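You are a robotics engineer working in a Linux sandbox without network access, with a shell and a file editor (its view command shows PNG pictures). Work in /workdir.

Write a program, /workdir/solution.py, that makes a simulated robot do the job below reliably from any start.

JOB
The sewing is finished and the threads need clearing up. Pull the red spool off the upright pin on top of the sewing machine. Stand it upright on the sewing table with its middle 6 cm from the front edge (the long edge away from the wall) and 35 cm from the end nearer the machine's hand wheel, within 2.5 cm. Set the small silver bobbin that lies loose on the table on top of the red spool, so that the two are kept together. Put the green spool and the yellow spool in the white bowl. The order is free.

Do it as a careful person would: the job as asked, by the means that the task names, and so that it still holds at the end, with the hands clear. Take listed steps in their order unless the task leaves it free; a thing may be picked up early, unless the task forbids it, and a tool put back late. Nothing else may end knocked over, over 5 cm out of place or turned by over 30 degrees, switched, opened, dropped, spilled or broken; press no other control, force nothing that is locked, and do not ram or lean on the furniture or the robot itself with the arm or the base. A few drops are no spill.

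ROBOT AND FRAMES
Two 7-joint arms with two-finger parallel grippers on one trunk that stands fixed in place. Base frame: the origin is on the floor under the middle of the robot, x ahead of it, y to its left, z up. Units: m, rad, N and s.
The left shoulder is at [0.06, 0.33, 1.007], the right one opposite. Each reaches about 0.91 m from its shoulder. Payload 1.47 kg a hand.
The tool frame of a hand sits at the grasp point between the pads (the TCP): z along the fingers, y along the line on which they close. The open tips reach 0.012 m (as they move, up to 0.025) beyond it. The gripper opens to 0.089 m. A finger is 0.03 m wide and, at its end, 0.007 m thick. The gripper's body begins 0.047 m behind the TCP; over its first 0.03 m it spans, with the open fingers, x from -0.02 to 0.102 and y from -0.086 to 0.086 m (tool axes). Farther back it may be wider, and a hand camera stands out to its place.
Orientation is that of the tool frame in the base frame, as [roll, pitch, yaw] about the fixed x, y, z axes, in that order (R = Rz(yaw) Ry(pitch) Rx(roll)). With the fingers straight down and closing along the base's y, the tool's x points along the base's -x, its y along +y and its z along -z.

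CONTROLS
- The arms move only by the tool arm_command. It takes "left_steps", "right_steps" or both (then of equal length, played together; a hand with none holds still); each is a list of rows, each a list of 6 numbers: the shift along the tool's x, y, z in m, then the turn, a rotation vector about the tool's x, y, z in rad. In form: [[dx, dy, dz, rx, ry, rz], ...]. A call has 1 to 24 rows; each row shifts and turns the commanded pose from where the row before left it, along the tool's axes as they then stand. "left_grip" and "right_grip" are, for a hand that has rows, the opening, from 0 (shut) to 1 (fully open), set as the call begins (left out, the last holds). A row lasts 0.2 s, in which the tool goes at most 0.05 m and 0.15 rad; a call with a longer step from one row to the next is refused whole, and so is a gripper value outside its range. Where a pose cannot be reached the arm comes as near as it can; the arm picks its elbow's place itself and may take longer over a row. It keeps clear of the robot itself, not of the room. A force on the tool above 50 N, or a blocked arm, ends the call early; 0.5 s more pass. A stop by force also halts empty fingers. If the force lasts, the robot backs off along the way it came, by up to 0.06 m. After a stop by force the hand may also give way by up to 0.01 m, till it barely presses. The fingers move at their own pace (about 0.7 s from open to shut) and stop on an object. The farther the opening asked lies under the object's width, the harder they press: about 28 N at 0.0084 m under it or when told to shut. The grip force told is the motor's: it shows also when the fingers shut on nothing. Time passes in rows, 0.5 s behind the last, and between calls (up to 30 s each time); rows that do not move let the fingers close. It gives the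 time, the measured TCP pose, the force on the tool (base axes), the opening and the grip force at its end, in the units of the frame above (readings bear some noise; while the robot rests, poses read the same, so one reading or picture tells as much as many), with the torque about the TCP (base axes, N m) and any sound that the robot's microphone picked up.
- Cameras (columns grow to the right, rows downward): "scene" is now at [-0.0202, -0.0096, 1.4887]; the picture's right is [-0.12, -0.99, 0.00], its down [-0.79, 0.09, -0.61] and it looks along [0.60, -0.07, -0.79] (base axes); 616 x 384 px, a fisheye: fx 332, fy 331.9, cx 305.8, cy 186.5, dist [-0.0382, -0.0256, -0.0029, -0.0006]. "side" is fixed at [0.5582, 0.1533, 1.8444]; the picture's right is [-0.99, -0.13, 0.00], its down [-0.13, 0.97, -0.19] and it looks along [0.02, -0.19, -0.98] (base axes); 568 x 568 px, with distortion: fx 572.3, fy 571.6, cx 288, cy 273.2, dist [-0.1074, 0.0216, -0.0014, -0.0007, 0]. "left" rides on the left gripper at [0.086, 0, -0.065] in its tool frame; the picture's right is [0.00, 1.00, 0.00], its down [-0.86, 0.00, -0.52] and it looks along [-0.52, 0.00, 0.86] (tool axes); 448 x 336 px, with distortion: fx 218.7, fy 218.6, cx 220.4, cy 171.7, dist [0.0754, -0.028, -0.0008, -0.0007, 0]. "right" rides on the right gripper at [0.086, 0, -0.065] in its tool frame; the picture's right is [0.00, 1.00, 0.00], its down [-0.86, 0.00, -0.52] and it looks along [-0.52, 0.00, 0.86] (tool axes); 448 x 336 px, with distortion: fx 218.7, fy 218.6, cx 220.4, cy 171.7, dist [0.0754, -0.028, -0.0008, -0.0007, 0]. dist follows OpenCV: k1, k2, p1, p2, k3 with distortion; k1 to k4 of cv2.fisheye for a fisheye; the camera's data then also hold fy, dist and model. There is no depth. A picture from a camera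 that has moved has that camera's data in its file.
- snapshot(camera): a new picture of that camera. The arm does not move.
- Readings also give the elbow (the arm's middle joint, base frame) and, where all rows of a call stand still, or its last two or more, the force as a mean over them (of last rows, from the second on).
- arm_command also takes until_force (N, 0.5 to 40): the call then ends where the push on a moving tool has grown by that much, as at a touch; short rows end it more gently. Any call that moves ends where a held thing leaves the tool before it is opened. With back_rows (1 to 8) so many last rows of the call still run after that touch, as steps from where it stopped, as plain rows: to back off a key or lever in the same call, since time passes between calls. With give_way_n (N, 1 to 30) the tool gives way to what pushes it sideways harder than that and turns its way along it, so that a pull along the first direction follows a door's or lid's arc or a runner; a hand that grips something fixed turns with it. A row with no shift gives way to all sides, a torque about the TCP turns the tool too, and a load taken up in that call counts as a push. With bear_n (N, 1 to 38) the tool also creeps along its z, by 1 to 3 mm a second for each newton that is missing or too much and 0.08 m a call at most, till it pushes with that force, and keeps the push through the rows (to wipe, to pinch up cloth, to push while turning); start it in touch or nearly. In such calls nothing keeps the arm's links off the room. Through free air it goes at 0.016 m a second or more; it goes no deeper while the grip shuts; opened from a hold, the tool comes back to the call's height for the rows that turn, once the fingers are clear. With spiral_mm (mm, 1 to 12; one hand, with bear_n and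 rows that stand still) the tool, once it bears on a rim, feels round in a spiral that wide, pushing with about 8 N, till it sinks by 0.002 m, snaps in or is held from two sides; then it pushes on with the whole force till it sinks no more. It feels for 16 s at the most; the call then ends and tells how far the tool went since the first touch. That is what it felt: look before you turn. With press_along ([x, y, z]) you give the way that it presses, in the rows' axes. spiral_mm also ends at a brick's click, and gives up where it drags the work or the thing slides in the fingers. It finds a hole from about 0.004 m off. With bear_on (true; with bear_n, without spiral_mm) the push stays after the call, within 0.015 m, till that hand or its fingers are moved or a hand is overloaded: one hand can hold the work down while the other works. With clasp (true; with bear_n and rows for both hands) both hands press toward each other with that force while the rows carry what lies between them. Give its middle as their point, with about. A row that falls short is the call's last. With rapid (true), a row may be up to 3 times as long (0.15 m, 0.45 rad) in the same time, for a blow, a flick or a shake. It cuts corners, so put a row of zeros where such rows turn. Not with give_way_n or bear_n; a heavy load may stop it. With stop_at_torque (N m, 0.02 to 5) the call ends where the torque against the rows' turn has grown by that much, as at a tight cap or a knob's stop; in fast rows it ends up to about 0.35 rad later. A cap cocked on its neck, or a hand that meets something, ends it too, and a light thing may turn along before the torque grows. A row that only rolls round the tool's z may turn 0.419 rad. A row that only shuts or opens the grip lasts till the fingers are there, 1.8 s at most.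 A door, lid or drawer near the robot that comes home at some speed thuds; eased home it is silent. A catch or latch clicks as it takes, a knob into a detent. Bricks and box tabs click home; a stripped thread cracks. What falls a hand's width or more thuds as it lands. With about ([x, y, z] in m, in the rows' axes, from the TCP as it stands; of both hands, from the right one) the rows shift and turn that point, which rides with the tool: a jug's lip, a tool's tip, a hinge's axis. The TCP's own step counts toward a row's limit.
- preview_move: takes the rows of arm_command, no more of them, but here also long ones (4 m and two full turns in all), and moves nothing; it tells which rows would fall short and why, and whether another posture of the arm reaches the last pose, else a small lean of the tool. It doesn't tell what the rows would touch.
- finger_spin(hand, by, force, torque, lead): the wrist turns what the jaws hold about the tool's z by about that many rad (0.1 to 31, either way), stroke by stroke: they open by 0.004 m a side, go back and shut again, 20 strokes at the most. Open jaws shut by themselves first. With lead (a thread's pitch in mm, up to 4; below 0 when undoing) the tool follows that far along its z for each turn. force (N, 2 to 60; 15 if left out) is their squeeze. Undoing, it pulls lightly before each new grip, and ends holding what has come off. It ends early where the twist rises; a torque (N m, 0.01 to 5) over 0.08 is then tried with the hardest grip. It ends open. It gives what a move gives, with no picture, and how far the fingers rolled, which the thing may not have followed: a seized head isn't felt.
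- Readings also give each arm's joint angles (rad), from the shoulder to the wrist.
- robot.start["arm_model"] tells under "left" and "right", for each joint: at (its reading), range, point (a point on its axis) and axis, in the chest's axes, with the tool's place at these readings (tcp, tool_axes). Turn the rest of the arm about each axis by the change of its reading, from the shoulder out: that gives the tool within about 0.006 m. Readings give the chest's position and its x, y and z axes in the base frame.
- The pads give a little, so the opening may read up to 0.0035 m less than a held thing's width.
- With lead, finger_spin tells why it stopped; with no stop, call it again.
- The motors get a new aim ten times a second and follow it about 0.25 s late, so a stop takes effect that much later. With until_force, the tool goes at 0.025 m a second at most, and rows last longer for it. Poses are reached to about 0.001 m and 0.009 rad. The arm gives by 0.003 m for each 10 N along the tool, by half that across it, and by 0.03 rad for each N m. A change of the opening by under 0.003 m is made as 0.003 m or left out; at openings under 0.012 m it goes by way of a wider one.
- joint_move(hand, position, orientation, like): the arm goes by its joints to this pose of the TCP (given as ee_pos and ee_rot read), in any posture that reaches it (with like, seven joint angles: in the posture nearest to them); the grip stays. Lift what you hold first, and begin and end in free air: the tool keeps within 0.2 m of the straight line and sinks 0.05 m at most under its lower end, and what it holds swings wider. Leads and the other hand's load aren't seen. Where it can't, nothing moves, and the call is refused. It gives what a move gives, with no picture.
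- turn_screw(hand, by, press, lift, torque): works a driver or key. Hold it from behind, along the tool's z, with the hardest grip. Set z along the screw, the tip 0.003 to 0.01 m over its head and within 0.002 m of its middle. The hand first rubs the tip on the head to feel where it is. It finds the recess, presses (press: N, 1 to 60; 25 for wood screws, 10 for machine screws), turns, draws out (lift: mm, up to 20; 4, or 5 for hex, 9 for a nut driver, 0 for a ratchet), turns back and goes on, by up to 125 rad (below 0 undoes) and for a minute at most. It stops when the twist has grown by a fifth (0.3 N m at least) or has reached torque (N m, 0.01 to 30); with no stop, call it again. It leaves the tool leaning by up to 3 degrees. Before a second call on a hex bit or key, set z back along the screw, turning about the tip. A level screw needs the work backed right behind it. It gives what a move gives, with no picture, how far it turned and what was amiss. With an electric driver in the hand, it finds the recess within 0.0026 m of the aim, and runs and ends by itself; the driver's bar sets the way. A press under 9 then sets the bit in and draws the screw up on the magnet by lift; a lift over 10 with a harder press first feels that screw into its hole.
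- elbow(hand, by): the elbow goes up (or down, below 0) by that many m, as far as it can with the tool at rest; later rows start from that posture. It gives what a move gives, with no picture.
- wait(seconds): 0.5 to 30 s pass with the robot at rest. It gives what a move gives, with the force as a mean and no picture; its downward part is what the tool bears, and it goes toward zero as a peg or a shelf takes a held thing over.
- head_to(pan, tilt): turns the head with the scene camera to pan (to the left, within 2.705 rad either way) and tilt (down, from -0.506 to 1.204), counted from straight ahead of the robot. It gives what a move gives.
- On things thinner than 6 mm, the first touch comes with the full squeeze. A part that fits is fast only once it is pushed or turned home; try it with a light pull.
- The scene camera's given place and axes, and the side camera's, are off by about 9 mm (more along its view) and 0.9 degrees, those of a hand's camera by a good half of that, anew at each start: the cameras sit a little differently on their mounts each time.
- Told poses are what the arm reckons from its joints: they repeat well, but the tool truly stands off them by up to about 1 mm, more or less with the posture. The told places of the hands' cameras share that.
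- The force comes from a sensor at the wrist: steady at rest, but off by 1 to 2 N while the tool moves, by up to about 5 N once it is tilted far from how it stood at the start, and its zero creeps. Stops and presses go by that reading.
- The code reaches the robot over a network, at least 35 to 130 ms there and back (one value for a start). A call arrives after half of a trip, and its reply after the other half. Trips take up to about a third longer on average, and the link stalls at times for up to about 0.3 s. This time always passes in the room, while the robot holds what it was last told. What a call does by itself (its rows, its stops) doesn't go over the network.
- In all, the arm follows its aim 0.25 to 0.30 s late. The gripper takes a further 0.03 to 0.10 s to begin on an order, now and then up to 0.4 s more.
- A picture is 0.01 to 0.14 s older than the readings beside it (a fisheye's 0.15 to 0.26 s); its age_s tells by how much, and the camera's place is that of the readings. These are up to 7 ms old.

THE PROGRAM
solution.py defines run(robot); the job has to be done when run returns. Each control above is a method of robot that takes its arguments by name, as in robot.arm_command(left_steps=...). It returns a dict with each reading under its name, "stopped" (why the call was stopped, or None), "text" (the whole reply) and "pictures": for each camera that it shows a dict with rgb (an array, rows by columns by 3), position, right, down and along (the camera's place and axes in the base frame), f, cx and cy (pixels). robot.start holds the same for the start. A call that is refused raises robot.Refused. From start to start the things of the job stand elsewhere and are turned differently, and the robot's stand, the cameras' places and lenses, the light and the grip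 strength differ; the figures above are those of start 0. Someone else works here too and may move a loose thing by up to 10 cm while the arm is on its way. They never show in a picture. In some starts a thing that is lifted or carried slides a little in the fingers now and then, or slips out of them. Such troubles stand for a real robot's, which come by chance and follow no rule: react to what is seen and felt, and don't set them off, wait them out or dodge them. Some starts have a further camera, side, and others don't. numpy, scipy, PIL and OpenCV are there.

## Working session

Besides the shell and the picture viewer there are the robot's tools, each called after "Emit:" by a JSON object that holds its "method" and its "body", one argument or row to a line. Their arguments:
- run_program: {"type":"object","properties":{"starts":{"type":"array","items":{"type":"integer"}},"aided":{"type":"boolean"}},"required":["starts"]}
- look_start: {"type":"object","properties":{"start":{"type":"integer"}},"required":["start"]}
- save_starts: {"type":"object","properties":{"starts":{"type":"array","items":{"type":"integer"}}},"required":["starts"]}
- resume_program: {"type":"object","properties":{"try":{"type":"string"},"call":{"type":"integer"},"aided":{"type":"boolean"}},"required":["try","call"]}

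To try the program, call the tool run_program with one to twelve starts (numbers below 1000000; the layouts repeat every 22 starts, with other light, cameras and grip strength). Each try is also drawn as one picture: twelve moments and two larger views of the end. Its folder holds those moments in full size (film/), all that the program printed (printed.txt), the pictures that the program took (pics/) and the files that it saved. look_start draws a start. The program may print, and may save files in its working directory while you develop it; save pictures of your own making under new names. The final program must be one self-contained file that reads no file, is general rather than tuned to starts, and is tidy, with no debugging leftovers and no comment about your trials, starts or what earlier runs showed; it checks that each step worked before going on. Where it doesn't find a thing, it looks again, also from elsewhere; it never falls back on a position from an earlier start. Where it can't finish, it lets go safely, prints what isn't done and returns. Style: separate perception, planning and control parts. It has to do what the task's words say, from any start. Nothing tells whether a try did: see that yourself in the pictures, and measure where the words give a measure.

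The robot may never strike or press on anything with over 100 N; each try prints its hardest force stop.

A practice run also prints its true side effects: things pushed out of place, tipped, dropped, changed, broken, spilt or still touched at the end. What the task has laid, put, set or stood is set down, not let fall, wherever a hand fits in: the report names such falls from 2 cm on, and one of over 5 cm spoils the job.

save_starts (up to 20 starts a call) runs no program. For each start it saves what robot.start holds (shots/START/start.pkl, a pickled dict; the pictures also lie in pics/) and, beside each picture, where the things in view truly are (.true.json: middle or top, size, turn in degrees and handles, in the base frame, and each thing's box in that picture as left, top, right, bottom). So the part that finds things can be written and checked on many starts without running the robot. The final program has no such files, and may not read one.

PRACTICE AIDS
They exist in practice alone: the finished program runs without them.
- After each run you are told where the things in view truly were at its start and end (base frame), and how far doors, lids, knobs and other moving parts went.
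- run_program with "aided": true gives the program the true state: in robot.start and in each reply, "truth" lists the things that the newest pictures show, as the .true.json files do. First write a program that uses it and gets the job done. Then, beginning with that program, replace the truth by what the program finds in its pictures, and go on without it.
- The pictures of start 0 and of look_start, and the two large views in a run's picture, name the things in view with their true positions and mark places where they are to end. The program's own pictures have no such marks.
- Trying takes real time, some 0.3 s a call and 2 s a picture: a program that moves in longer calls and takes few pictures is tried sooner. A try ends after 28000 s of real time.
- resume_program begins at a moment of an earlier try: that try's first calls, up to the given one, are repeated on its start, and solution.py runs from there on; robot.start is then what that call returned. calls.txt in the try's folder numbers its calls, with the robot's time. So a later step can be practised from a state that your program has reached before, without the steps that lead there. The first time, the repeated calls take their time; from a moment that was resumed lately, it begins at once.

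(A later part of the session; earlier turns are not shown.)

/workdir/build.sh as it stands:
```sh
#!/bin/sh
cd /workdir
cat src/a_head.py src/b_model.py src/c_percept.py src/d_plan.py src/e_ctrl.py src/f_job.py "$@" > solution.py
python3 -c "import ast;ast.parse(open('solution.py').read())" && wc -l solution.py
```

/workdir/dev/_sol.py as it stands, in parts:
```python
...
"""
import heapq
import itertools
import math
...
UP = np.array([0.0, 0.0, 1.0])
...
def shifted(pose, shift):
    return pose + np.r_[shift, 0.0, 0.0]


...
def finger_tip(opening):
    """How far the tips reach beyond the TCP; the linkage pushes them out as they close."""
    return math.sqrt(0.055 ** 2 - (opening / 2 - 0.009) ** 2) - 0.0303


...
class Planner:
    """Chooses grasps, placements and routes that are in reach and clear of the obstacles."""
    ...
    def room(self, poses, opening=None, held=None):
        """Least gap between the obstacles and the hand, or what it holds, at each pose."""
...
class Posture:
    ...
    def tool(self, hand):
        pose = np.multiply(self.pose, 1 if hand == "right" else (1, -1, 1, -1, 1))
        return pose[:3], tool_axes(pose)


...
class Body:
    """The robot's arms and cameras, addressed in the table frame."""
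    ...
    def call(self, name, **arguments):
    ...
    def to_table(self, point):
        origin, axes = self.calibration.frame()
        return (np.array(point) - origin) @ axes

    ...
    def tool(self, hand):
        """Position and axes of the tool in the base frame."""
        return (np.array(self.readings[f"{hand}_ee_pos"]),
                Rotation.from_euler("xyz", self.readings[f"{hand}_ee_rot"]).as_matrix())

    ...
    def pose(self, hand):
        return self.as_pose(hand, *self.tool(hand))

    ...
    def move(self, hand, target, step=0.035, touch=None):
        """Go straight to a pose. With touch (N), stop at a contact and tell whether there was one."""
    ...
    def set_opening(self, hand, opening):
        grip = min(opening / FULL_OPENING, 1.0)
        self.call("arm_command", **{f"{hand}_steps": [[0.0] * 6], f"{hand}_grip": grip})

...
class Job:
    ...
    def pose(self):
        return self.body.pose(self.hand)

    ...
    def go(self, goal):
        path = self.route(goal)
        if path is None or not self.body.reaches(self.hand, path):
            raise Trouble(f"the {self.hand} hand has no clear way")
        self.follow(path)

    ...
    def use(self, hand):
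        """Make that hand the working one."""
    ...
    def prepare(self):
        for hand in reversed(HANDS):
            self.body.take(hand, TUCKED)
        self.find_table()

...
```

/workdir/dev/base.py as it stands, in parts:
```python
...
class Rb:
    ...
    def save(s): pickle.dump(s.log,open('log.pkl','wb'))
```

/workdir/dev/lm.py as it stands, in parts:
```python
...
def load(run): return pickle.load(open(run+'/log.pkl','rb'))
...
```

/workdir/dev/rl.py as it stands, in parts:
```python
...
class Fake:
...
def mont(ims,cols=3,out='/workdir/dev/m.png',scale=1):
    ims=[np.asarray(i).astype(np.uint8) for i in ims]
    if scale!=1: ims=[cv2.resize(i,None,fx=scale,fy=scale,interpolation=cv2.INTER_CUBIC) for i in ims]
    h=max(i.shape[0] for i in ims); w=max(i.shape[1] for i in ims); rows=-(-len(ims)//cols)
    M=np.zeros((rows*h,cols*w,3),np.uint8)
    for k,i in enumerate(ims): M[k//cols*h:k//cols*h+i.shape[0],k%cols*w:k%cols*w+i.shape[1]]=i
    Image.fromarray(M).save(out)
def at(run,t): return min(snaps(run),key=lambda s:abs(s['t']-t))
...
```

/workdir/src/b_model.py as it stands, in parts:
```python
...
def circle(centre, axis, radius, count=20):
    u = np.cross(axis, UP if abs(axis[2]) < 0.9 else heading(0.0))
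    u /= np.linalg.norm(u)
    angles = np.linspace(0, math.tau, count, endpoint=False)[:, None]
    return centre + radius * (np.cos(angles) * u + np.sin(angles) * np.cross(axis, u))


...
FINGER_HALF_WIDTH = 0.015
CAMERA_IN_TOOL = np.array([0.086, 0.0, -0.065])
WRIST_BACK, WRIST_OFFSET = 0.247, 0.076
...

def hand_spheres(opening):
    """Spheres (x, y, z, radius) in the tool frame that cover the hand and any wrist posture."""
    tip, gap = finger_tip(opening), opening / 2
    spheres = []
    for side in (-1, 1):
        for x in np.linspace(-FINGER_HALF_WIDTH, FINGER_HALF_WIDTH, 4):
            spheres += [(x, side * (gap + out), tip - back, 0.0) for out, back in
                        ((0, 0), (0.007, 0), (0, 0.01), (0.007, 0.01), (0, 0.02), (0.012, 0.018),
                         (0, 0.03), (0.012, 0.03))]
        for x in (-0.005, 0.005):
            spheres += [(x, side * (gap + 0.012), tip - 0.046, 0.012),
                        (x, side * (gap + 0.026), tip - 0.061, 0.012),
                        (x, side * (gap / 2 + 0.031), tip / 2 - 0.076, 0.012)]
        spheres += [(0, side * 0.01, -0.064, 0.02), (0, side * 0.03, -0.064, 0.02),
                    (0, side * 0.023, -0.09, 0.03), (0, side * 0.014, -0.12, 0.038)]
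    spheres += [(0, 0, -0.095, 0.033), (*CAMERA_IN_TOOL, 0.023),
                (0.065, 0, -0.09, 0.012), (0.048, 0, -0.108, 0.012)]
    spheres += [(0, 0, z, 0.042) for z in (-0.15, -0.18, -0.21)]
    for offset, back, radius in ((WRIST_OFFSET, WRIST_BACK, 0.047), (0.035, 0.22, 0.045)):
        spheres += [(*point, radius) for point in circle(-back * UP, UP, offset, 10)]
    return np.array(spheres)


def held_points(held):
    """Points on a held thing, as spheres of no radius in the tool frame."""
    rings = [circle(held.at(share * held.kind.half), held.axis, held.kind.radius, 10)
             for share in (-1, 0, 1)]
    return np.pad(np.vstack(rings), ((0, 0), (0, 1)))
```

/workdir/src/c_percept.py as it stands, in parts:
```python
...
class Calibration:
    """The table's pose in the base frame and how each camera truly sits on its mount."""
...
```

```bash
cd /workdir/dev && cat > t1.py <<'E'
from rl import *
for run in ('013_start1011','013_start1017'):
    L=pickle.load(open(f'/workdir/runs/{run}/log.pkl','rb')); fk=Fake(L[0][3]); cal=Calibration(); cal.table=L[-1][3]['state']['table']; b=Body(fk,cal)
    for n,tag,k,o in L:
        if n=='arm_command' and tag=='pick' and o['stopped']:
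            b.readings=o; p=b.pose('right'); print(o['time'],p,o['right_contact_force'],o['right_moment'],o['right_gripper_width'],o['right_joint angles'],o['right_elbow'])
ims=[at('013_start1017',265.9)['rgb']]
mont(ims,1,scale=1.5)
E
python3 t1.py
```

```text
168.4 [-0.152 -0.013  0.027  0.299  1.257] [-2.0, 1.9, -0.9] [-0.05, -0.2, -0.36] 0.0568 [0.417, 0.653, 0.199, 2.059, -2.747, 0.88, 2.854] [0.256, -0.2319, 1.2079]
169.6 [-0.148 -0.011  0.026  0.298  1.253] [-2.7, 0.9, 1.1] [-0.16, 0.0, -0.31] 0.0568 [0.414, 0.661, 0.199, 2.042, -2.747, 0.867, 2.848] [0.2579, -0.232, 1.207]
194.6 [-0.15  -0.012  0.027  0.302  1.253] [-2.2, 0.8, 1.2] [-0.17, 0.0, -0.28] 0.0568 [0.436, 0.654, 0.176, 2.049, -2.747, 0.866, 2.862] [0.255, -0.2291, 1.208]
195.5 [-0.15  -0.012  0.026  0.304  1.25 ] [-2.3, 1.1, 0.1] [-0.11, -0.12, -0.31] 0.0568 [0.435, 0.654, 0.178, 2.047, -2.751, 0.859, 2.859] [0.255, -0.2291, 1.208]
220.3 [-0.135 -0.016  0.027  0.598  1.257] [-2.6, 1.1, -0.3] [-0.02, -0.15, -0.36] 0.0668 [0.086, 1.077, 0.457, 2.012, -0.141, -1.077, -0.403] [0.3369, -0.283, 1.104]
221.3 [-0.135 -0.016  0.027  0.596  1.257] [-2.8, 0.9, -0.6] [0.01, -0.2, -0.37] 0.0668 [0.086, 1.077, 0.456, 2.014, -0.141, -1.077, -0.403] [0.3369, -0.283, 1.104]
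239.4 [-0.137 -0.017  0.027  0.62   1.255] [-2.7, 1.3, -0.8] [-0.01, -0.21, -0.4] 0.0668 [-0.023, 1.115, 0.565, 2.026, -0.176, -1.049, -0.51] [0.3429, -0.308, 1.0958]
240.5 [-0.135 -0.016  0.027  0.621  1.253] [-2.9, 1.0, -0.4] [-0.01, -0.15, -0.38] 0.0668 [-0.019, 1.117, 0.565, 2.021, -0.171, -1.045, -0.51] [0.3432, -0.3071, 1.0961]
315.9 [-0.326 -0.42   0.34  -0.002  0.516] [-1.0, 1.0, -0.8] [-0.14, -0.19, -0.08] 0.0668 [-0.201, -0.696, -0.052, 2.45, 0.112, 0.887, -0.295] [-0.0851, -0.303, 1.2651]
316.9 [-0.326 -0.42   0.34  -0.002  0.516] [-1.1, 1.0, -0.9] [-0.14, -0.21, -0.08] 0.0668 [-0.201, -0.696, -0.052, 2.45, 0.112, 0.887, -0.295] [-0.0851, -0.303, 1.2651]
264.8 [-0.141  0.     0.026  0.306  1.251] [1.1, -0.2, 1.4] [-0.02, 0.07, 0.07] 0.0668 [0.649, 0.824, 0.126, 1.724, -2.498, 0.775, 2.695] [0.256, -0.1729, 1.1679]
265.9 [-0.141  0.     0.025  0.308  1.246] [0.3, -0.1, 0.2] [0.03, -0.02, 0.03] 0.0668 [0.646, 0.824, 0.127, 1.724, -2.498, 0.768, 2.693] [0.256, -0.174, 1.168]
```

View /workdir/dev/m.png

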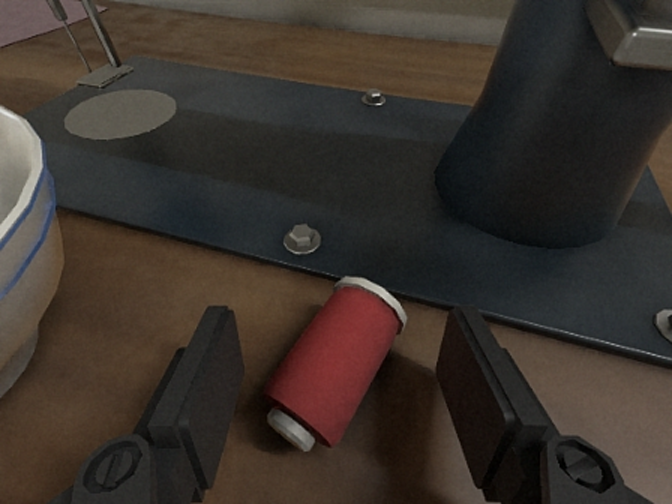

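```bash
cd /workdir && cat > dev/probe.py <<'E'

def run(robot):
    np.set_printoptions(precision=4, suppress=True, linewidth=200)
    job = Job(robot); job.prepare(); job.use("right"); b = job.body
    print(job.calibration.table, {k: t.centre for k, t in job.scene.things.items()})
    job.calibration.table[2] = 0.76
    for opening in (0.06, 0.03):
        b.set_opening("right", opening)
        for x, tilt in ((-0.14, 20), (-0.14, 40), (-0.14, 56), (-0.14, 64), (-0.14, 72), (-0.19, 72), (-0.14, 80), (-0.19, 80), (-0.19, 88)):
            pose = np.array([x, -0.02, 0.05, 0.35, math.radians(tilt)])
            try:
                job.go(pose)
                f0 = np.r_[b.readings["right_contact_force"], b.readings["right_moment"]]
                low = pose.copy(); low[2] = 0.005
                for _ in range(2): b.move("right", low, 0.0015, touch=5)
                p = b.pose("right"); tip = finger_tip(opening)
                corner = p[2] - tip * math.cos(p[4]) - 0.015 * math.sin(p[4])
                b.move("right", shifted(p, -0.002 * UP), 0.001)
                f = np.r_[b.readings["right_contact_force"], b.readings["right_moment"]] - f0
                print(opening, x, tilt, "z %.4f corner %.4f" % (p[2], corner), f, "lever", np.cross(f[:3], f[3:]) / (f[:3] @ f[:3]))
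                b.move("right", pose, 0.01)
            except Trouble as t: print(x, tilt, t)
E
./build.sh dev/probe.py
```

```text
1852 solution.py
```

Emit:
{"method": "run_program", "body": {
  "starts": [1010],
  "aided": true
}}

```text
start 1010: the program ran to its end; ended at 223 s after 177 calls; force stops 0; side effects: none; picture: runs/014_start1010/film.png
truly, at the start (base frame, m): thread spool middle [0.765, 0.06, 0.991], turned 0.0 degrees; sewing table middle [0.765, 0.17, 0.378], turned -90.0 degrees; bobbin middle [0.79, -0.237, 0.766], turned 4.0 degrees; thread spool middle [0.668, -0.103, 0.783], turned -88.0 degrees; batter bowl middle [0.591, 0.261, 0.794], turned -46.0 degrees; thread spool middle [0.705, -0.263, 0.783], turned -16.0 degrees
truly, at the end (base frame, m): thread spool middle [0.765, 0.06, 0.991], turned 0.0 degrees; sewing table middle [0.765, 0.17, 0.378], turned -90.0 degrees; bobbin middle [0.79, -0.237, 0.766], turned 4.0 degrees; thread spool middle [0.668, -0.103, 0.783], turned -88.0 degrees; batter bowl middle [0.591, 0.261, 0.794], turned -46.0 degrees; thread spool middle [0.705, -0.263, 0.783], turned -16.0 degrees; sewing machine wheel middle [0.765, -0.075, 0.923], turned to 0.0 degrees (shut 0.0, open 360.0); needle bar middle [0.765, 0.27, 0.826], slid to 0.0 (shut 0.0, open 0.021); upper right sewing drawer middle [0.685, -0.2, 0.659], slid to 0.0 (shut 0.0, open 0.281); presser foot lever middle [0.782, 0.278, 0.822], slid to 0.0 (shut 0.0, open 0.02); lower right sewing drawer middle [0.685, -0.2, 0.529], slid to 0.0 (shut 0.0, open 0.281); cloth patch middle [0.668, 0.528, 0.761], its own corners [[0.587, 0.609, 0.761], [0.588, 0.451, 0.761], [0.745, 0.449, 0.763], [0.744, 0.607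, 0.761]], 100% lying open; top do key middle [0.684, 0.715, 0.915], slid to -0.0 (shut 0.0, open 0.007); high si key middle [0.684, 0.74, 0.915], slid to -0.0 (shut 0.0, open 0.007)
truly, parts that move: top do key slides from 0 (shut) to 7 (open) mm: -0 at the start, -0 to -0 on the way, -0 at the end; high si key slides from 0 (shut) to 7 (open) mm: -0 at the start, -0 to -0 on the way, -0 at the end; sewing machine wheel turns from 0 (shut) to 360 (open) degrees: 0 at the start, 0 to 0 on the way, 0 at the end; upper right sewing drawer slides from 0 (shut) to 281 (open) mm: 0 at the start, 0 to 0 on the way, 0 at the end; bottom right notions cabinet drawer slides from 0 (shut) to 125 (open) mm: 0 at the start, 0 to 0 on the way, 0 at the end; third right notions cabinet drawer slides from 0 (shut) to 125 (open) mm: 0 at the start, 0 to 0 on the way, 0 at the end; bottom third notions cabinet drawer slides from 0 (shut) to 125 (open) mm: 0 at the start, 0 to 0 on the way, 0 at the end; lower right sewing drawer slides from 0 (shut) to 281 (open) mm: 0 at the start, 0 to 0 on the way, 0 at the end
[0.7645 0.0613 0.761  0.0037] {'bowl': array([-0.1775,  0.2   ,  0.    ]), 'green': array([-0.0976, -0.1638,  0.0235]), 'yellow': array([-0.0606, -0.3241,  0.0235]), 'red': array([-0.0008, -0.0003,  0.2315]), 'bobbin': array([ 0.0243, -0.2975,  0.006 ])}
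0.06 -0.14 20 z 0.0252 corner 0.0008 [-0.9  -0.8   3.2   0.1   0.05  0.05] lever [-0.0171  0.0312  0.003 ]
0.06 -0.14 40 z 0.0261 corner 0.0007 [-0.9  -0.6   4.1  -0.03  0.03 -0.03] lever [-0.0058 -0.0083 -0.0025]
0.06 -0.14 56 z 0.0243 corner 0.0004 [-1.   -0.1   3.8  -0.03 -0.03 -0.04] lever [ 0.0076 -0.01    0.0017]
0.06 -0.14 64 z 0.0229 corner 0.0004 [-0.5  -0.3   3.1   0.01 -0.09  0.  ] lever [0.028  0.0031 0.0048]
0.06 -0.14 72 z 0.0263 corner 0.0056 [ 1.6   0.1   4.2  -0.22  0.29  0.04] lever [-0.0601 -0.0489  0.024 ]
0.06 -0.19 72 z 0.0208 corner 0.0003 [-1.1   0.    3.8  -0.08 -0.1  -0.05] lever [ 0.0243 -0.0229  0.007 ]
0.06 -0.14 80 z 0.0395 corner 0.0211 [-0.4  -0.6   3.9  -0.09  0.38  0.05] lever [-0.0961 -0.021  -0.0131]
0.06 -0.19 80 z 0.0186 corner 0.0003 [-0.6  -0.5   4.   -0.05 -0.03  0.03] lever [ 0.0063 -0.011  -0.0004]
0.06 -0.19 88 z 0.0198 corner 0.0041 [-0.3  -0.1   4.   -0.24  0.2  -0.05] lever [-0.0494 -0.0606 -0.0052]
0.03 -0.14 20 z 0.0288 corner 0.0008 [-1.   -1.2   3.4  -0.01  0.06  0.01] lever [-0.0154 -0.0017 -0.0051]
0.03 -0.14 40 z 0.0289 corner 0.0006 [-1.1  -0.8   4.   -0.09  0.01 -0.04] lever [-0.0004 -0.0226 -0.0046]
0.03 -0.14 56 z 0.0265 corner 0.0005 [-0.7  -0.2   3.7   0.04  0.03  0.02] lever [-0.0081  0.0114 -0.0009]
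0.03 -0.14 64 z 0.0246 corner 0.0004 [-1.   -0.3   3.4  -0.01 -0.09 -0.02] lever [ 0.0247 -0.0043  0.0069]
0.03 -0.14 72 z 0.0259 corner 0.0038 [-0.1  -0.5   3.3  -0.05  0.28  0.06] lever [-0.0856 -0.0143 -0.0048]
0.03 -0.19 72 z 0.0222 corner 0.0004 [ 0.    0.    4.   -0.05 -0.1   0.02] lever [ 0.025  -0.0125  0.    ]
0.03 -0.14 80 z 0.0396 corner 0.0205 [-0.1   0.1   3.8  -0.08  0.32 -0.04] lever [-0.0844 -0.0213 -0.0017]
0.03 -0.19 80 z 0.0192 corner 0.0002 [-0.4  -0.5   4.1  -0.03 -0.03  0.02] lever [ 0.0066 -0.0067 -0.0002]
0.03 -0.19 88 z 0.0199 corner 0.0040 [ 0.   -0.2   4.   -0.25  0.21 -0.03] lever [-0.052  -0.0623 -0.0031]
```

```bash
cd /workdir && ls runs/014_start1010/film | tr '\n' ' '; python3 - <<'E'
from PIL import Image
import glob
f=sorted(glob.glob('runs/014_start1010/film/*.png'))
print([Image.open(x).size for x in f[:2]])
ims=[Image.open(x) for x in (f[5],f[6],f[10],f[11])]
w,h=ims[0].size
M=Image.new('RGB',(2*w,2*h))
for i,im in enumerate(ims): M.paste(im,(i%2*w,i//2*h))
M.save('dev/m.png')
E
```

```text
00_0s.png 01_14s.png 02_32s.png 03_52s.png 04_72s.png 05_87s.png 06_115s.png 07_128s.png 08_151s.png 09_180s.png 10_200s.png 11_223s.png [(640, 400), (640, 400)]
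```

View /workdir/dev/m.png

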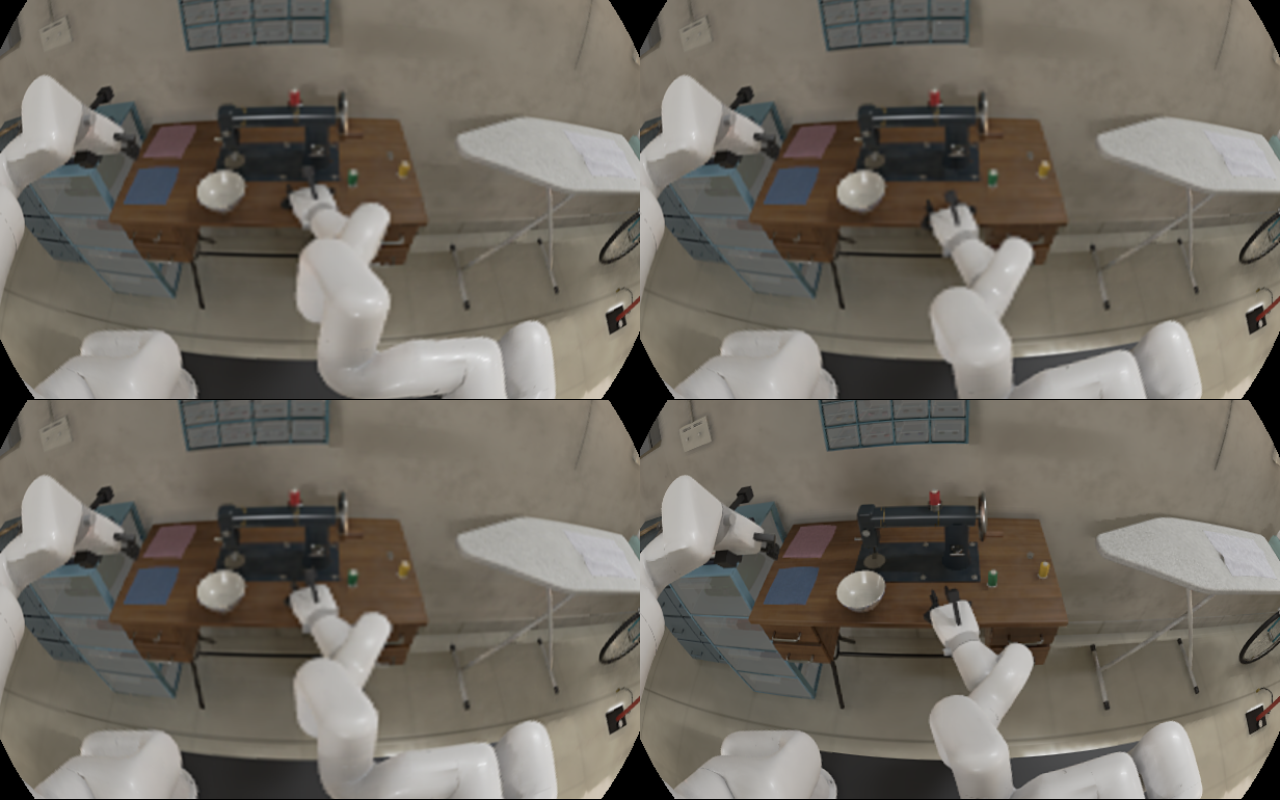

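```bash
cd /workdir && cat > dev/probe.py <<'E'

def run(robot):
    np.set_printoptions(precision=4, suppress=True, linewidth=200)
    job = Job(robot); job.prepare(); job.use("right"); b = job.body
    job.calibration.table[:] = (0.765, 0.06, 0.76, 0)
    b.set_opening("right", 0.03)
    def shift(v, step, **k):
        n = max(1, math.ceil(np.linalg.norm(v) / step)); row = [*map(float, np.array(v) @ b.tool("right")[1] / n), 0, 0, 0]
        for i in range(0, n, 24):
            if b.call("arm_command", right_steps=[row] * min(24, n - i), **k)["stopped"]: return True
    def at(): return b.to_table(b.tool("right")[0])
    job.go(np.array([-0.2, -0.02, 0.1, 0.0, math.pi / 2]))
    for roll in (0, 1):
        if roll:
            sign = -1 if b.readings["right_joint angles"][6] > 0 else 1
            b.call("arm_command", right_steps=[[0, 0, 0, 0, 0, sign * math.pi / 8]] * 4)
            print("rolled", b.readings["right_ee_rot"], b.readings["right_joint angles"])
        for d in (0.06, 0.07, 0.075, 0.08, 0.085, 0.09, 0.10, 0.115, 0.125):
            shift(np.array([d - 0.24, -0.02, 0.085]) - at(), 0.02)
            for _ in range(2): shift((0, 0, 0.012 - at()[2]), 0.003, until_force=4)
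            print(roll, d, at())
            shift((0, 0, 0.085 - at()[2]), 0.02)
        shift(np.array([-0.24, -0.02, 0.13]) - at(), 0.02)
E
./build.sh dev/probe.py
```

```text
1853 solution.py
```

Emit:
{"method": "run_program", "body": {
  "starts": [1010],
  "aided": true
}}

```text
start 1010: the program ran to its end; ended at 152 s after 104 calls; force stops 0; side effects: none; picture: runs/015_start1010/film.png
truly, at the start (base frame, m): thread spool middle [0.765, 0.06, 0.991], turned 0.0 degrees; sewing table middle [0.765, 0.17, 0.378], turned -90.0 degrees; bobbin middle [0.79, -0.237, 0.766], turned 4.0 degrees; thread spool middle [0.668, -0.103, 0.783], turned -88.0 degrees; batter bowl middle [0.591, 0.261, 0.794], turned -46.0 degrees; thread spool middle [0.705, -0.263, 0.783], turned -16.0 degrees
truly, at the end (base frame, m): thread spool middle [0.765, 0.06, 0.991], turned 0.0 degrees; sewing table middle [0.765, 0.17, 0.378], turned -90.0 degrees; bobbin middle [0.79, -0.237, 0.766], turned 4.0 degrees; thread spool middle [0.668, -0.103, 0.783], turned -88.0 degrees; batter bowl middle [0.591, 0.261, 0.794], turned -46.0 degrees; thread spool middle [0.705, -0.263, 0.783], turned -16.0 degrees; sewing machine wheel middle [0.765, -0.075, 0.923], turned to 0.0 degrees (shut 0.0, open 360.0); presser foot lever middle [0.782, 0.278, 0.822], slid to 0.0 (shut 0.0, open 0.02); upper right sewing drawer middle [0.685, -0.2, 0.659], slid to 0.0 (shut 0.0, open 0.281); cloth patch middle [0.668, 0.528, 0.761], its own corners [[0.587, 0.609, 0.761], [0.588, 0.451, 0.761], [0.745, 0.449, 0.763], [0.744, 0.607, 0.761]], 100% lying open; top do key middle [0.684, 0.715, 0.915], slid to -0.0 (shut 0.0, open 0.007); high si key middle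 [0.684, 0.74, 0.915], slid to -0.0 (shut 0.0, open 0.007)
truly, parts that move: top do key slides from 0 (shut) to 7 (open) mm: -0 at the start, -0 to -0 on the way, -0 at the end; high si key slides from 0 (shut) to 7 (open) mm: -0 at the start, -0 to -0 on the way, -0 at the end; sewing machine wheel turns from 0 (shut) to 360 (open) degrees: 0 at the start, 0 to 0 on the way, 0 at the end; upper right sewing drawer slides from 0 (shut) to 281 (open) mm: 0 at the start, 0 to 0 on the way, 0 at the end; bottom right notions cabinet drawer slides from 0 (shut) to 125 (open) mm: 0 at the start, 0 to 0 on the way, 0 at the end; third right notions cabinet drawer slides from 0 (shut) to 125 (open) mm: 0 at the start, 0 to 0 on the way, 0 at the end; bottom third notions cabinet drawer slides from 0 (shut) to 125 (open) mm: 0 at the start, 0 to 0 on the way, 0 at the end; lower right sewing drawer slides from 0 (shut) to 281 (open) mm: 0 at the start, 0 to 0 on the way, 0 at the end
0 0.06 [-0.1805 -0.0197  0.0217]
0 0.07 [-0.1705 -0.0198  0.0232]
0 0.075 [-0.165  -0.0193  0.024 ]
0 0.08 [-0.1596 -0.0196  0.0249]
0 0.085 [-0.1555 -0.0188  0.0548]
0 0.09 [-0.1504 -0.0188  0.0548]
0 0.1 [-0.1398 -0.0205  0.055 ]
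0 0.115 [-0.1252 -0.0197  0.0549]
0 0.125 [-0.1149 -0.0199  0.0549]
rolled [1.569, 0.002, 1.567] [0.82, 0.52, 0.194, 2.192, -2.136, 1.414, 1.15]
1 0.06 [-0.18   -0.0198  0.0659]
1 0.07 [-0.1706 -0.0195  0.0658]
1 0.075 [-0.1656 -0.0201  0.0658]
1 0.08 [-0.1602 -0.02    0.0656]
1 0.085 [-0.1552 -0.0195  0.0656]
1 0.09 [-0.1504 -0.0197  0.0656]
1 0.1 [-0.1401 -0.0204  0.0657]
1 0.115 [-0.1244 -0.0188  0.066 ]
1 0.125 [-0.1149 -0.0197  0.0657]
```

```bash
cd /workdir && python3 - <<'E'
s=open('dev/probe.py').read()
s=s.replace("for roll in (0, 1):\n        if roll:","for roll, opening in ((0, 0.04), (1, 0.024), (2, 0.047), (3, 0.07)):\n        b.set_opening('right', opening); out = []\n        if roll == 1:")
s=s.replace("for d in (0.06, 0.07, 0.075, 0.08, 0.085, 0.09, 0.10, 0.115, 0.125):","for d in (-0.01, 0.0, 0.007, 0.014, 0.021, 0.028, 0.035, 0.042, 0.05, 0.06, 0.08):")
s=s.replace("0.085]) - at()","0.095]) - at()").replace("0.085 - at()[2]","0.095 - at()[2]")
s=s.replace("            print(roll, d, at())\n","            out.append('%.1f:%.1f' % (1e3 * (at()[0] + 0.24), 1e3 * at()[2]))\n")
s=s.replace("        shift(np.array([-0.24, -0.02, 0.13])","        print(roll, b.opening('right'), 'tip %.4f' % finger_tip(opening), *out)\n        shift(np.array([-0.24, -0.02, 0.13])")
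open('dev/probe.py','w').write(s)
E
./build.sh dev/probe.py
```

```text
1855 solution.py
```

Emit:
{"method": "run_program", "body": {
  "starts": [1010],
  "aided": true
}}

```text
start 1010: the program ran to its end; ended at 393 s after 224 calls; force stops 0; side effects: none; picture: runs/016_start1010/film.png
truly, at the start (base frame, m): thread spool middle [0.765, 0.06, 0.991], turned 0.0 degrees; sewing table middle [0.765, 0.17, 0.378], turned -90.0 degrees; bobbin middle [0.79, -0.237, 0.766], turned 4.0 degrees; thread spool middle [0.668, -0.103, 0.783], turned -88.0 degrees; batter bowl middle [0.591, 0.261, 0.794], turned -46.0 degrees; thread spool middle [0.705, -0.263, 0.783], turned -16.0 degrees
truly, at the end (base frame, m): thread spool middle [0.765, 0.06, 0.991], turned 0.0 degrees; sewing table middle [0.765, 0.17, 0.378], turned -90.0 degrees; bobbin middle [0.79, -0.237, 0.766], turned 4.0 degrees; thread spool middle [0.668, -0.103, 0.783], turned -88.0 degrees; batter bowl middle [0.591, 0.261, 0.794], turned -46.0 degrees; thread spool middle [0.705, -0.263, 0.783], turned -16.0 degrees; sewing machine wheel middle [0.765, -0.075, 0.923], turned to 0.0 degrees (shut 0.0, open 360.0); presser foot lever middle [0.782, 0.278, 0.822], slid to 0.0 (shut 0.0, open 0.02); upper right sewing drawer middle [0.685, -0.2, 0.659], slid to 0.0 (shut 0.0, open 0.281); cloth patch middle [0.668, 0.528, 0.761], its own corners [[0.587, 0.609, 0.761], [0.588, 0.451, 0.761], [0.745, 0.449, 0.763], [0.744, 0.607, 0.761]], 100% lying open; top do key middle [0.684, 0.715, 0.915], slid to -0.0 (shut 0.0, open 0.007); high si key middle [0.684, 0.74, 0.915], slid to -0.0 (shut 0.0, open 0.007)
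truly, parts that move: top do key slides from 0 (shut) to 7 (open) mm: -0 at the start, -0 to -0 on the way, -0 at the end; high si key slides from 0 (shut) to 7 (open) mm: -0 at the start, -0 to -0 on the way, -0 at the end; sewing machine wheel turns from 0 (shut) to 360 (open) degrees: 0 at the start, 0 to 0 on the way, 0 at the end; upper right sewing drawer slides from 0 (shut) to 281 (open) mm: 0 at the start, 0 to 0 on the way, 0 at the end; bottom right notions cabinet drawer slides from 0 (shut) to 125 (open) mm: 0 at the start, 0 to 0 on the way, 0 at the end; third right notions cabinet drawer slides from 0 (shut) to 125 (open) mm: 0 at the start, 0 to 0 on the way, 0 at the end; bottom third notions cabinet drawer slides from 0 (shut) to 125 (open) mm: 0 at the start, 0 to 0 on the way, 0 at the end; lower right sewing drawer slides from 0 (shut) to 281 (open) mm: 0 at the start, 0 to 0 on the way, 0 at the end
0 0.0396 tip 0.0236 -8.8:15.3 0.4:15.3 6.5:15.3 14.4:15.9 21.7:16.3 28.3:16.1 35.9:16.3 41.9:16.5 49.4:18.2 59.6:21.9 80.7:25.6
rolled [1.565, 0.002, 1.569] [0.826, 0.522, 0.188, 2.192, -2.138, 1.414, 1.154]
1 0.0237 tip 0.0246 -10.1:24.6 0.9:26.3 7.3:26.2 13.6:26.0 20.5:31.3 28.1:38.8 34.8:48.8 41.0:61.4 49.5:63.3 60.2:63.1 80.2:63.1
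2 0.0468 tip 0.0228 -9.7:36.0 1.1:37.3 7.8:37.7 14.2:37.6 20.9:42.0 27.6:48.3 35.1:56.5 41.7:64.5 49.7:72.0 59.9:72.5 80.8:72.7
3 0.0696 tip 0.0182 -10.0:31.1 0.2:48.9 7.7:48.9 14.5:49.2 20.9:49.2 27.4:55.2 34.6:62.2 41.0:68.1 48.8:74.1 59.9:80.6 79.8:80.4
```

```bash
cd /workdir/dev && cat cover.py; cp ../src/b_model.py b_model_old.py; python3 - <<'E'
p='/workdir/src/b_model.py'; s=open(p).read()
a=s.index('def hand_spheres'); b=s.index('def held_points')
s=s[:a]+'''def hand_spheres(opening):
    """Spheres (x, y, z, radius) in the tool frame that cover the hand and any wrist posture."""
    tip, gap = finger_tip(opening), opening / 2
    link = np.linspace((gap + 0.003, tip - 0.043), (0.043 + 0.36 * opening, -0.045 - 0.2 * opening), 4)
    spheres = []
    for side in (-1, 1):
        for x in np.linspace(-FINGER_HALF_WIDTH, FINGER_HALF_WIDTH, 4):
            spheres += [(x, side * (gap + out), tip - back, 0.0) for out, back in
                        ((0, 0), (0.007, 0), (0, 0.01), (0.012, 0.011), (0, 0.02), (0.0145, 0.02),
                         (0, 0.03), (0.0145, 0.03))]
        spheres += [(x, side * y, z, 0.012) for x in (-0.005, 0.005) for y, z in link]
        spheres += [(0, side * y, -0.068, radius) for y, radius in ((0.01, 0.023), (0.03, 0.023), (0.05, 0.018))]
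    spheres += [(*CAMERA_IN_TOOL, 0.023), (0.065, 0, -0.09, 0.012)]
    spheres += [(0, 0, z, 0.042) for z in (-0.165, -0.19, -0.215)]
    for offset, back, radius, count in ((0.046, 0.091, 0.01, 18), (0.03, 0.112, 0.026, 9), (0.03, 0.135, 0.026, 9),
                                        (0.035, 0.22, 0.045, 8), (WRIST_OFFSET, WRIST_BACK, 0.047, 10)):
        spheres += [(*point, radius) for point in circle(-back * UP, UP, offset, count)]
    return np.array(spheres)


'''+s[b:]
s=s.replace("import heapq\n","import heapq\n")
open(p,'w').write(s)
E
python3 - <<'E'
from rl import *
P=Planner({'right':np.array([-0.7,-0.39,0.25]),'left':np.array([-0.7,0.27,0.25])},[])
for op,x,t,z in((0.06,-0.14,72,0.0263),(0.06,-0.14,80,0.0395),(0.06,-0.19,88,0.0198),(0.06,-0.19,80,0.0186),(0.03,-0.14,64,0.0246)):
    print(t,P.room(np.array([x,-0.02,z,0.35,math.radians(t)]),op))
print(len(hand_spheres(0.03)))
E
```

```text
from rl import *
import time
from collections import Counter
mode=sys.argv[1]; N=int(sys.argv[2]); rng=np.random.default_rng(int(sys.argv[3]) if len(sys.argv)>3 else 0)
res=[]
def first(thing,spots,sh,others,placer_others=None):
    P=Planner(sh,others); Q=Planner(sh,others if placer_others is None else placer_others)
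    for g,p in itertools.islice(P.transfers(thing,spots,Q,[]),3):
        held=thing.gripped(g.pose)
        if P.route(g.hand,g.lifted,p.look,held.width,held) is not None: return g,p
while len(res)<N:
    tx,ty=rng.choice([0.765,0.815]),rng.choice([0.01,0.06,0.11])
    sh={h:np.array([0.06-tx,s*0.33-ty,0.247]) for h,s in(('right',-1),('left',1))}
    bowl=Bowl((rng.uniform(-0.18,-0.14),rng.uniform(0.08,0.28)))
    if mode=='red':
        xy=np.array([rng.uniform(-0.22,0.1),rng.uniform(-0.15,0.15)]); th=Thing('red',np.r_[xy,ground_height(xy)+0.0143],heading(rng.uniform(0,6.28)))
    else:
        xy=np.array([rng.uniform(-0.225,0.12),rng.uniform(-0.355,0.12)]); k=BOBBIN if mode=='bobbin' else SPOOL
        th=Thing(mode,np.r_[xy,ground_height(xy)+k.half])
        if within(xy,PLATE_X,PLATE_Y,k.radius): continue
    pts=held_points(th)[:,:3]
    if min(s.distance(pts).min() for s in MACHINE+BOLTS+[bowl])<0.001 or PLATE.distance(pts).min()<-0.001 or np.linalg.norm(xy-bowl.centre[:2])<0.05: continue
    t=time.time(); others=[bowl]; out='fail'
    if mode=='red':
        for k in range(3):
            if first(th,red_spots(),sh,others): out='ok%d'%k; break
            r=first(th,spare_spots(th,others),sh,others)
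            if not r: out='fail%d'%k; break
            th=th.gripped(r[0].pose).from_tool(r[1].pose)
            if not th.upright: th=Thing('red',np.r_[th.centre[:2],0.0143],heading(math.atan2(th.axis[1],th.axis[0])))
            else: th=Thing('red',np.r_[th.centre[:2],0.0235])
    elif mode=='bobbin':
        red=Thing('red',RED_SPOT+0.0235*UP)
        if np.linalg.norm(xy-RED_SPOT[:2])<0.045: out='ok1' if first(th,spare_spots(th,others),sh,others) else 'fail'
        elif first(th,spool_top(red),sh,others+[red.solid()],others): out='ok0'
        elif first(th,spare_spots(th,others),sh,others): out='ok1'
    else:
        if first(th,bowl_spots(bowl),sh,others): out='ok0'
        elif first(th,spare_spots(th,others),sh,others): out='ok1'
    res.append((out,xy,time.time()-t))
print(mode,Counter(r[0] for r in res),'time',np.mean([r[2] for r in res]).round(1),max(r[2] for r in res))
im=np.full((600,640,3),255,np.uint8); px=lambda p:(int((0.25-p[1])*1000),int((0.25-p[0])*1000))
for xs,ys in((TABLE_X,TABLE_Y),(PLATE_X,PLATE_Y)): cv2.rectangle(im,px((xs[0],ys[0])),px((xs[1],ys[1])),(0,0,0))
cv2.circle(im,px((0,-0.06)),33,(0,0,0)); cv2.rectangle(im,px((-0.076,-0.137)),px((0.076,-0.115)),(90,90,90))
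for o,xy,_ in res: cv2.circle(im,px(xy),5,(220,0,0) if 'fail' in o else (0,160,0) if o=='ok0' else (0,0,230),-1)
Image.fromarray(im[100:520]).save(f'/workdir/dev/cov_{mode}.png')
72 0.0013365862713087904
80 0.0006890538896147744
88 -0.0005442119301830965
80 0.0018364866452849071
64 0.0030395281228760562
145
```

```bash
cd /workdir; cat build.sh; wc -l src/*.py; ls dev; ls | head -50
```

```text
#!/bin/sh
cd /workdir
cat src/a_head.py src/b_model.py src/c_percept.py src/d_plan.py src/e_ctrl.py src/f_job.py "$@" > solution.py
python3 -c "import ast;ast.parse(open('solution.py').read())" && wc -l solution.py
   34 src/a_head.py
  245 src/b_model.py
  655 src/c_percept.py
  300 src/d_plan.py
  172 src/e_ctrl.py
  421 src/f_job.py
 1827 total
_sol.py
an.py
b_model_old.py
base.py
bob.py
c1.txt
c2.txt
calt.py
chk.py
cov_bobbin.png
cov_red.png
cover.py
cstat.py
det.py
dims.py
dims2.py
drop.py
e.py
e1.py
e2.py
ed.py
f_aided.py
ik.py
iksim.py
lay.py
lm.py
m.png
m2.png
mont.py
ov1.py
ov2.py
ov3.py
paths.py
pe.py
plantest.py
probe.py
r1.pkl
r2.pkl
ready.py
rl.py
rows.pkl
shape.py
stack.py
summ.py
t1.py
t2.py
t3.py
wrap.py
build.sh
dev
pics
runs
shots
solution.py
src
src_v1
start0
```

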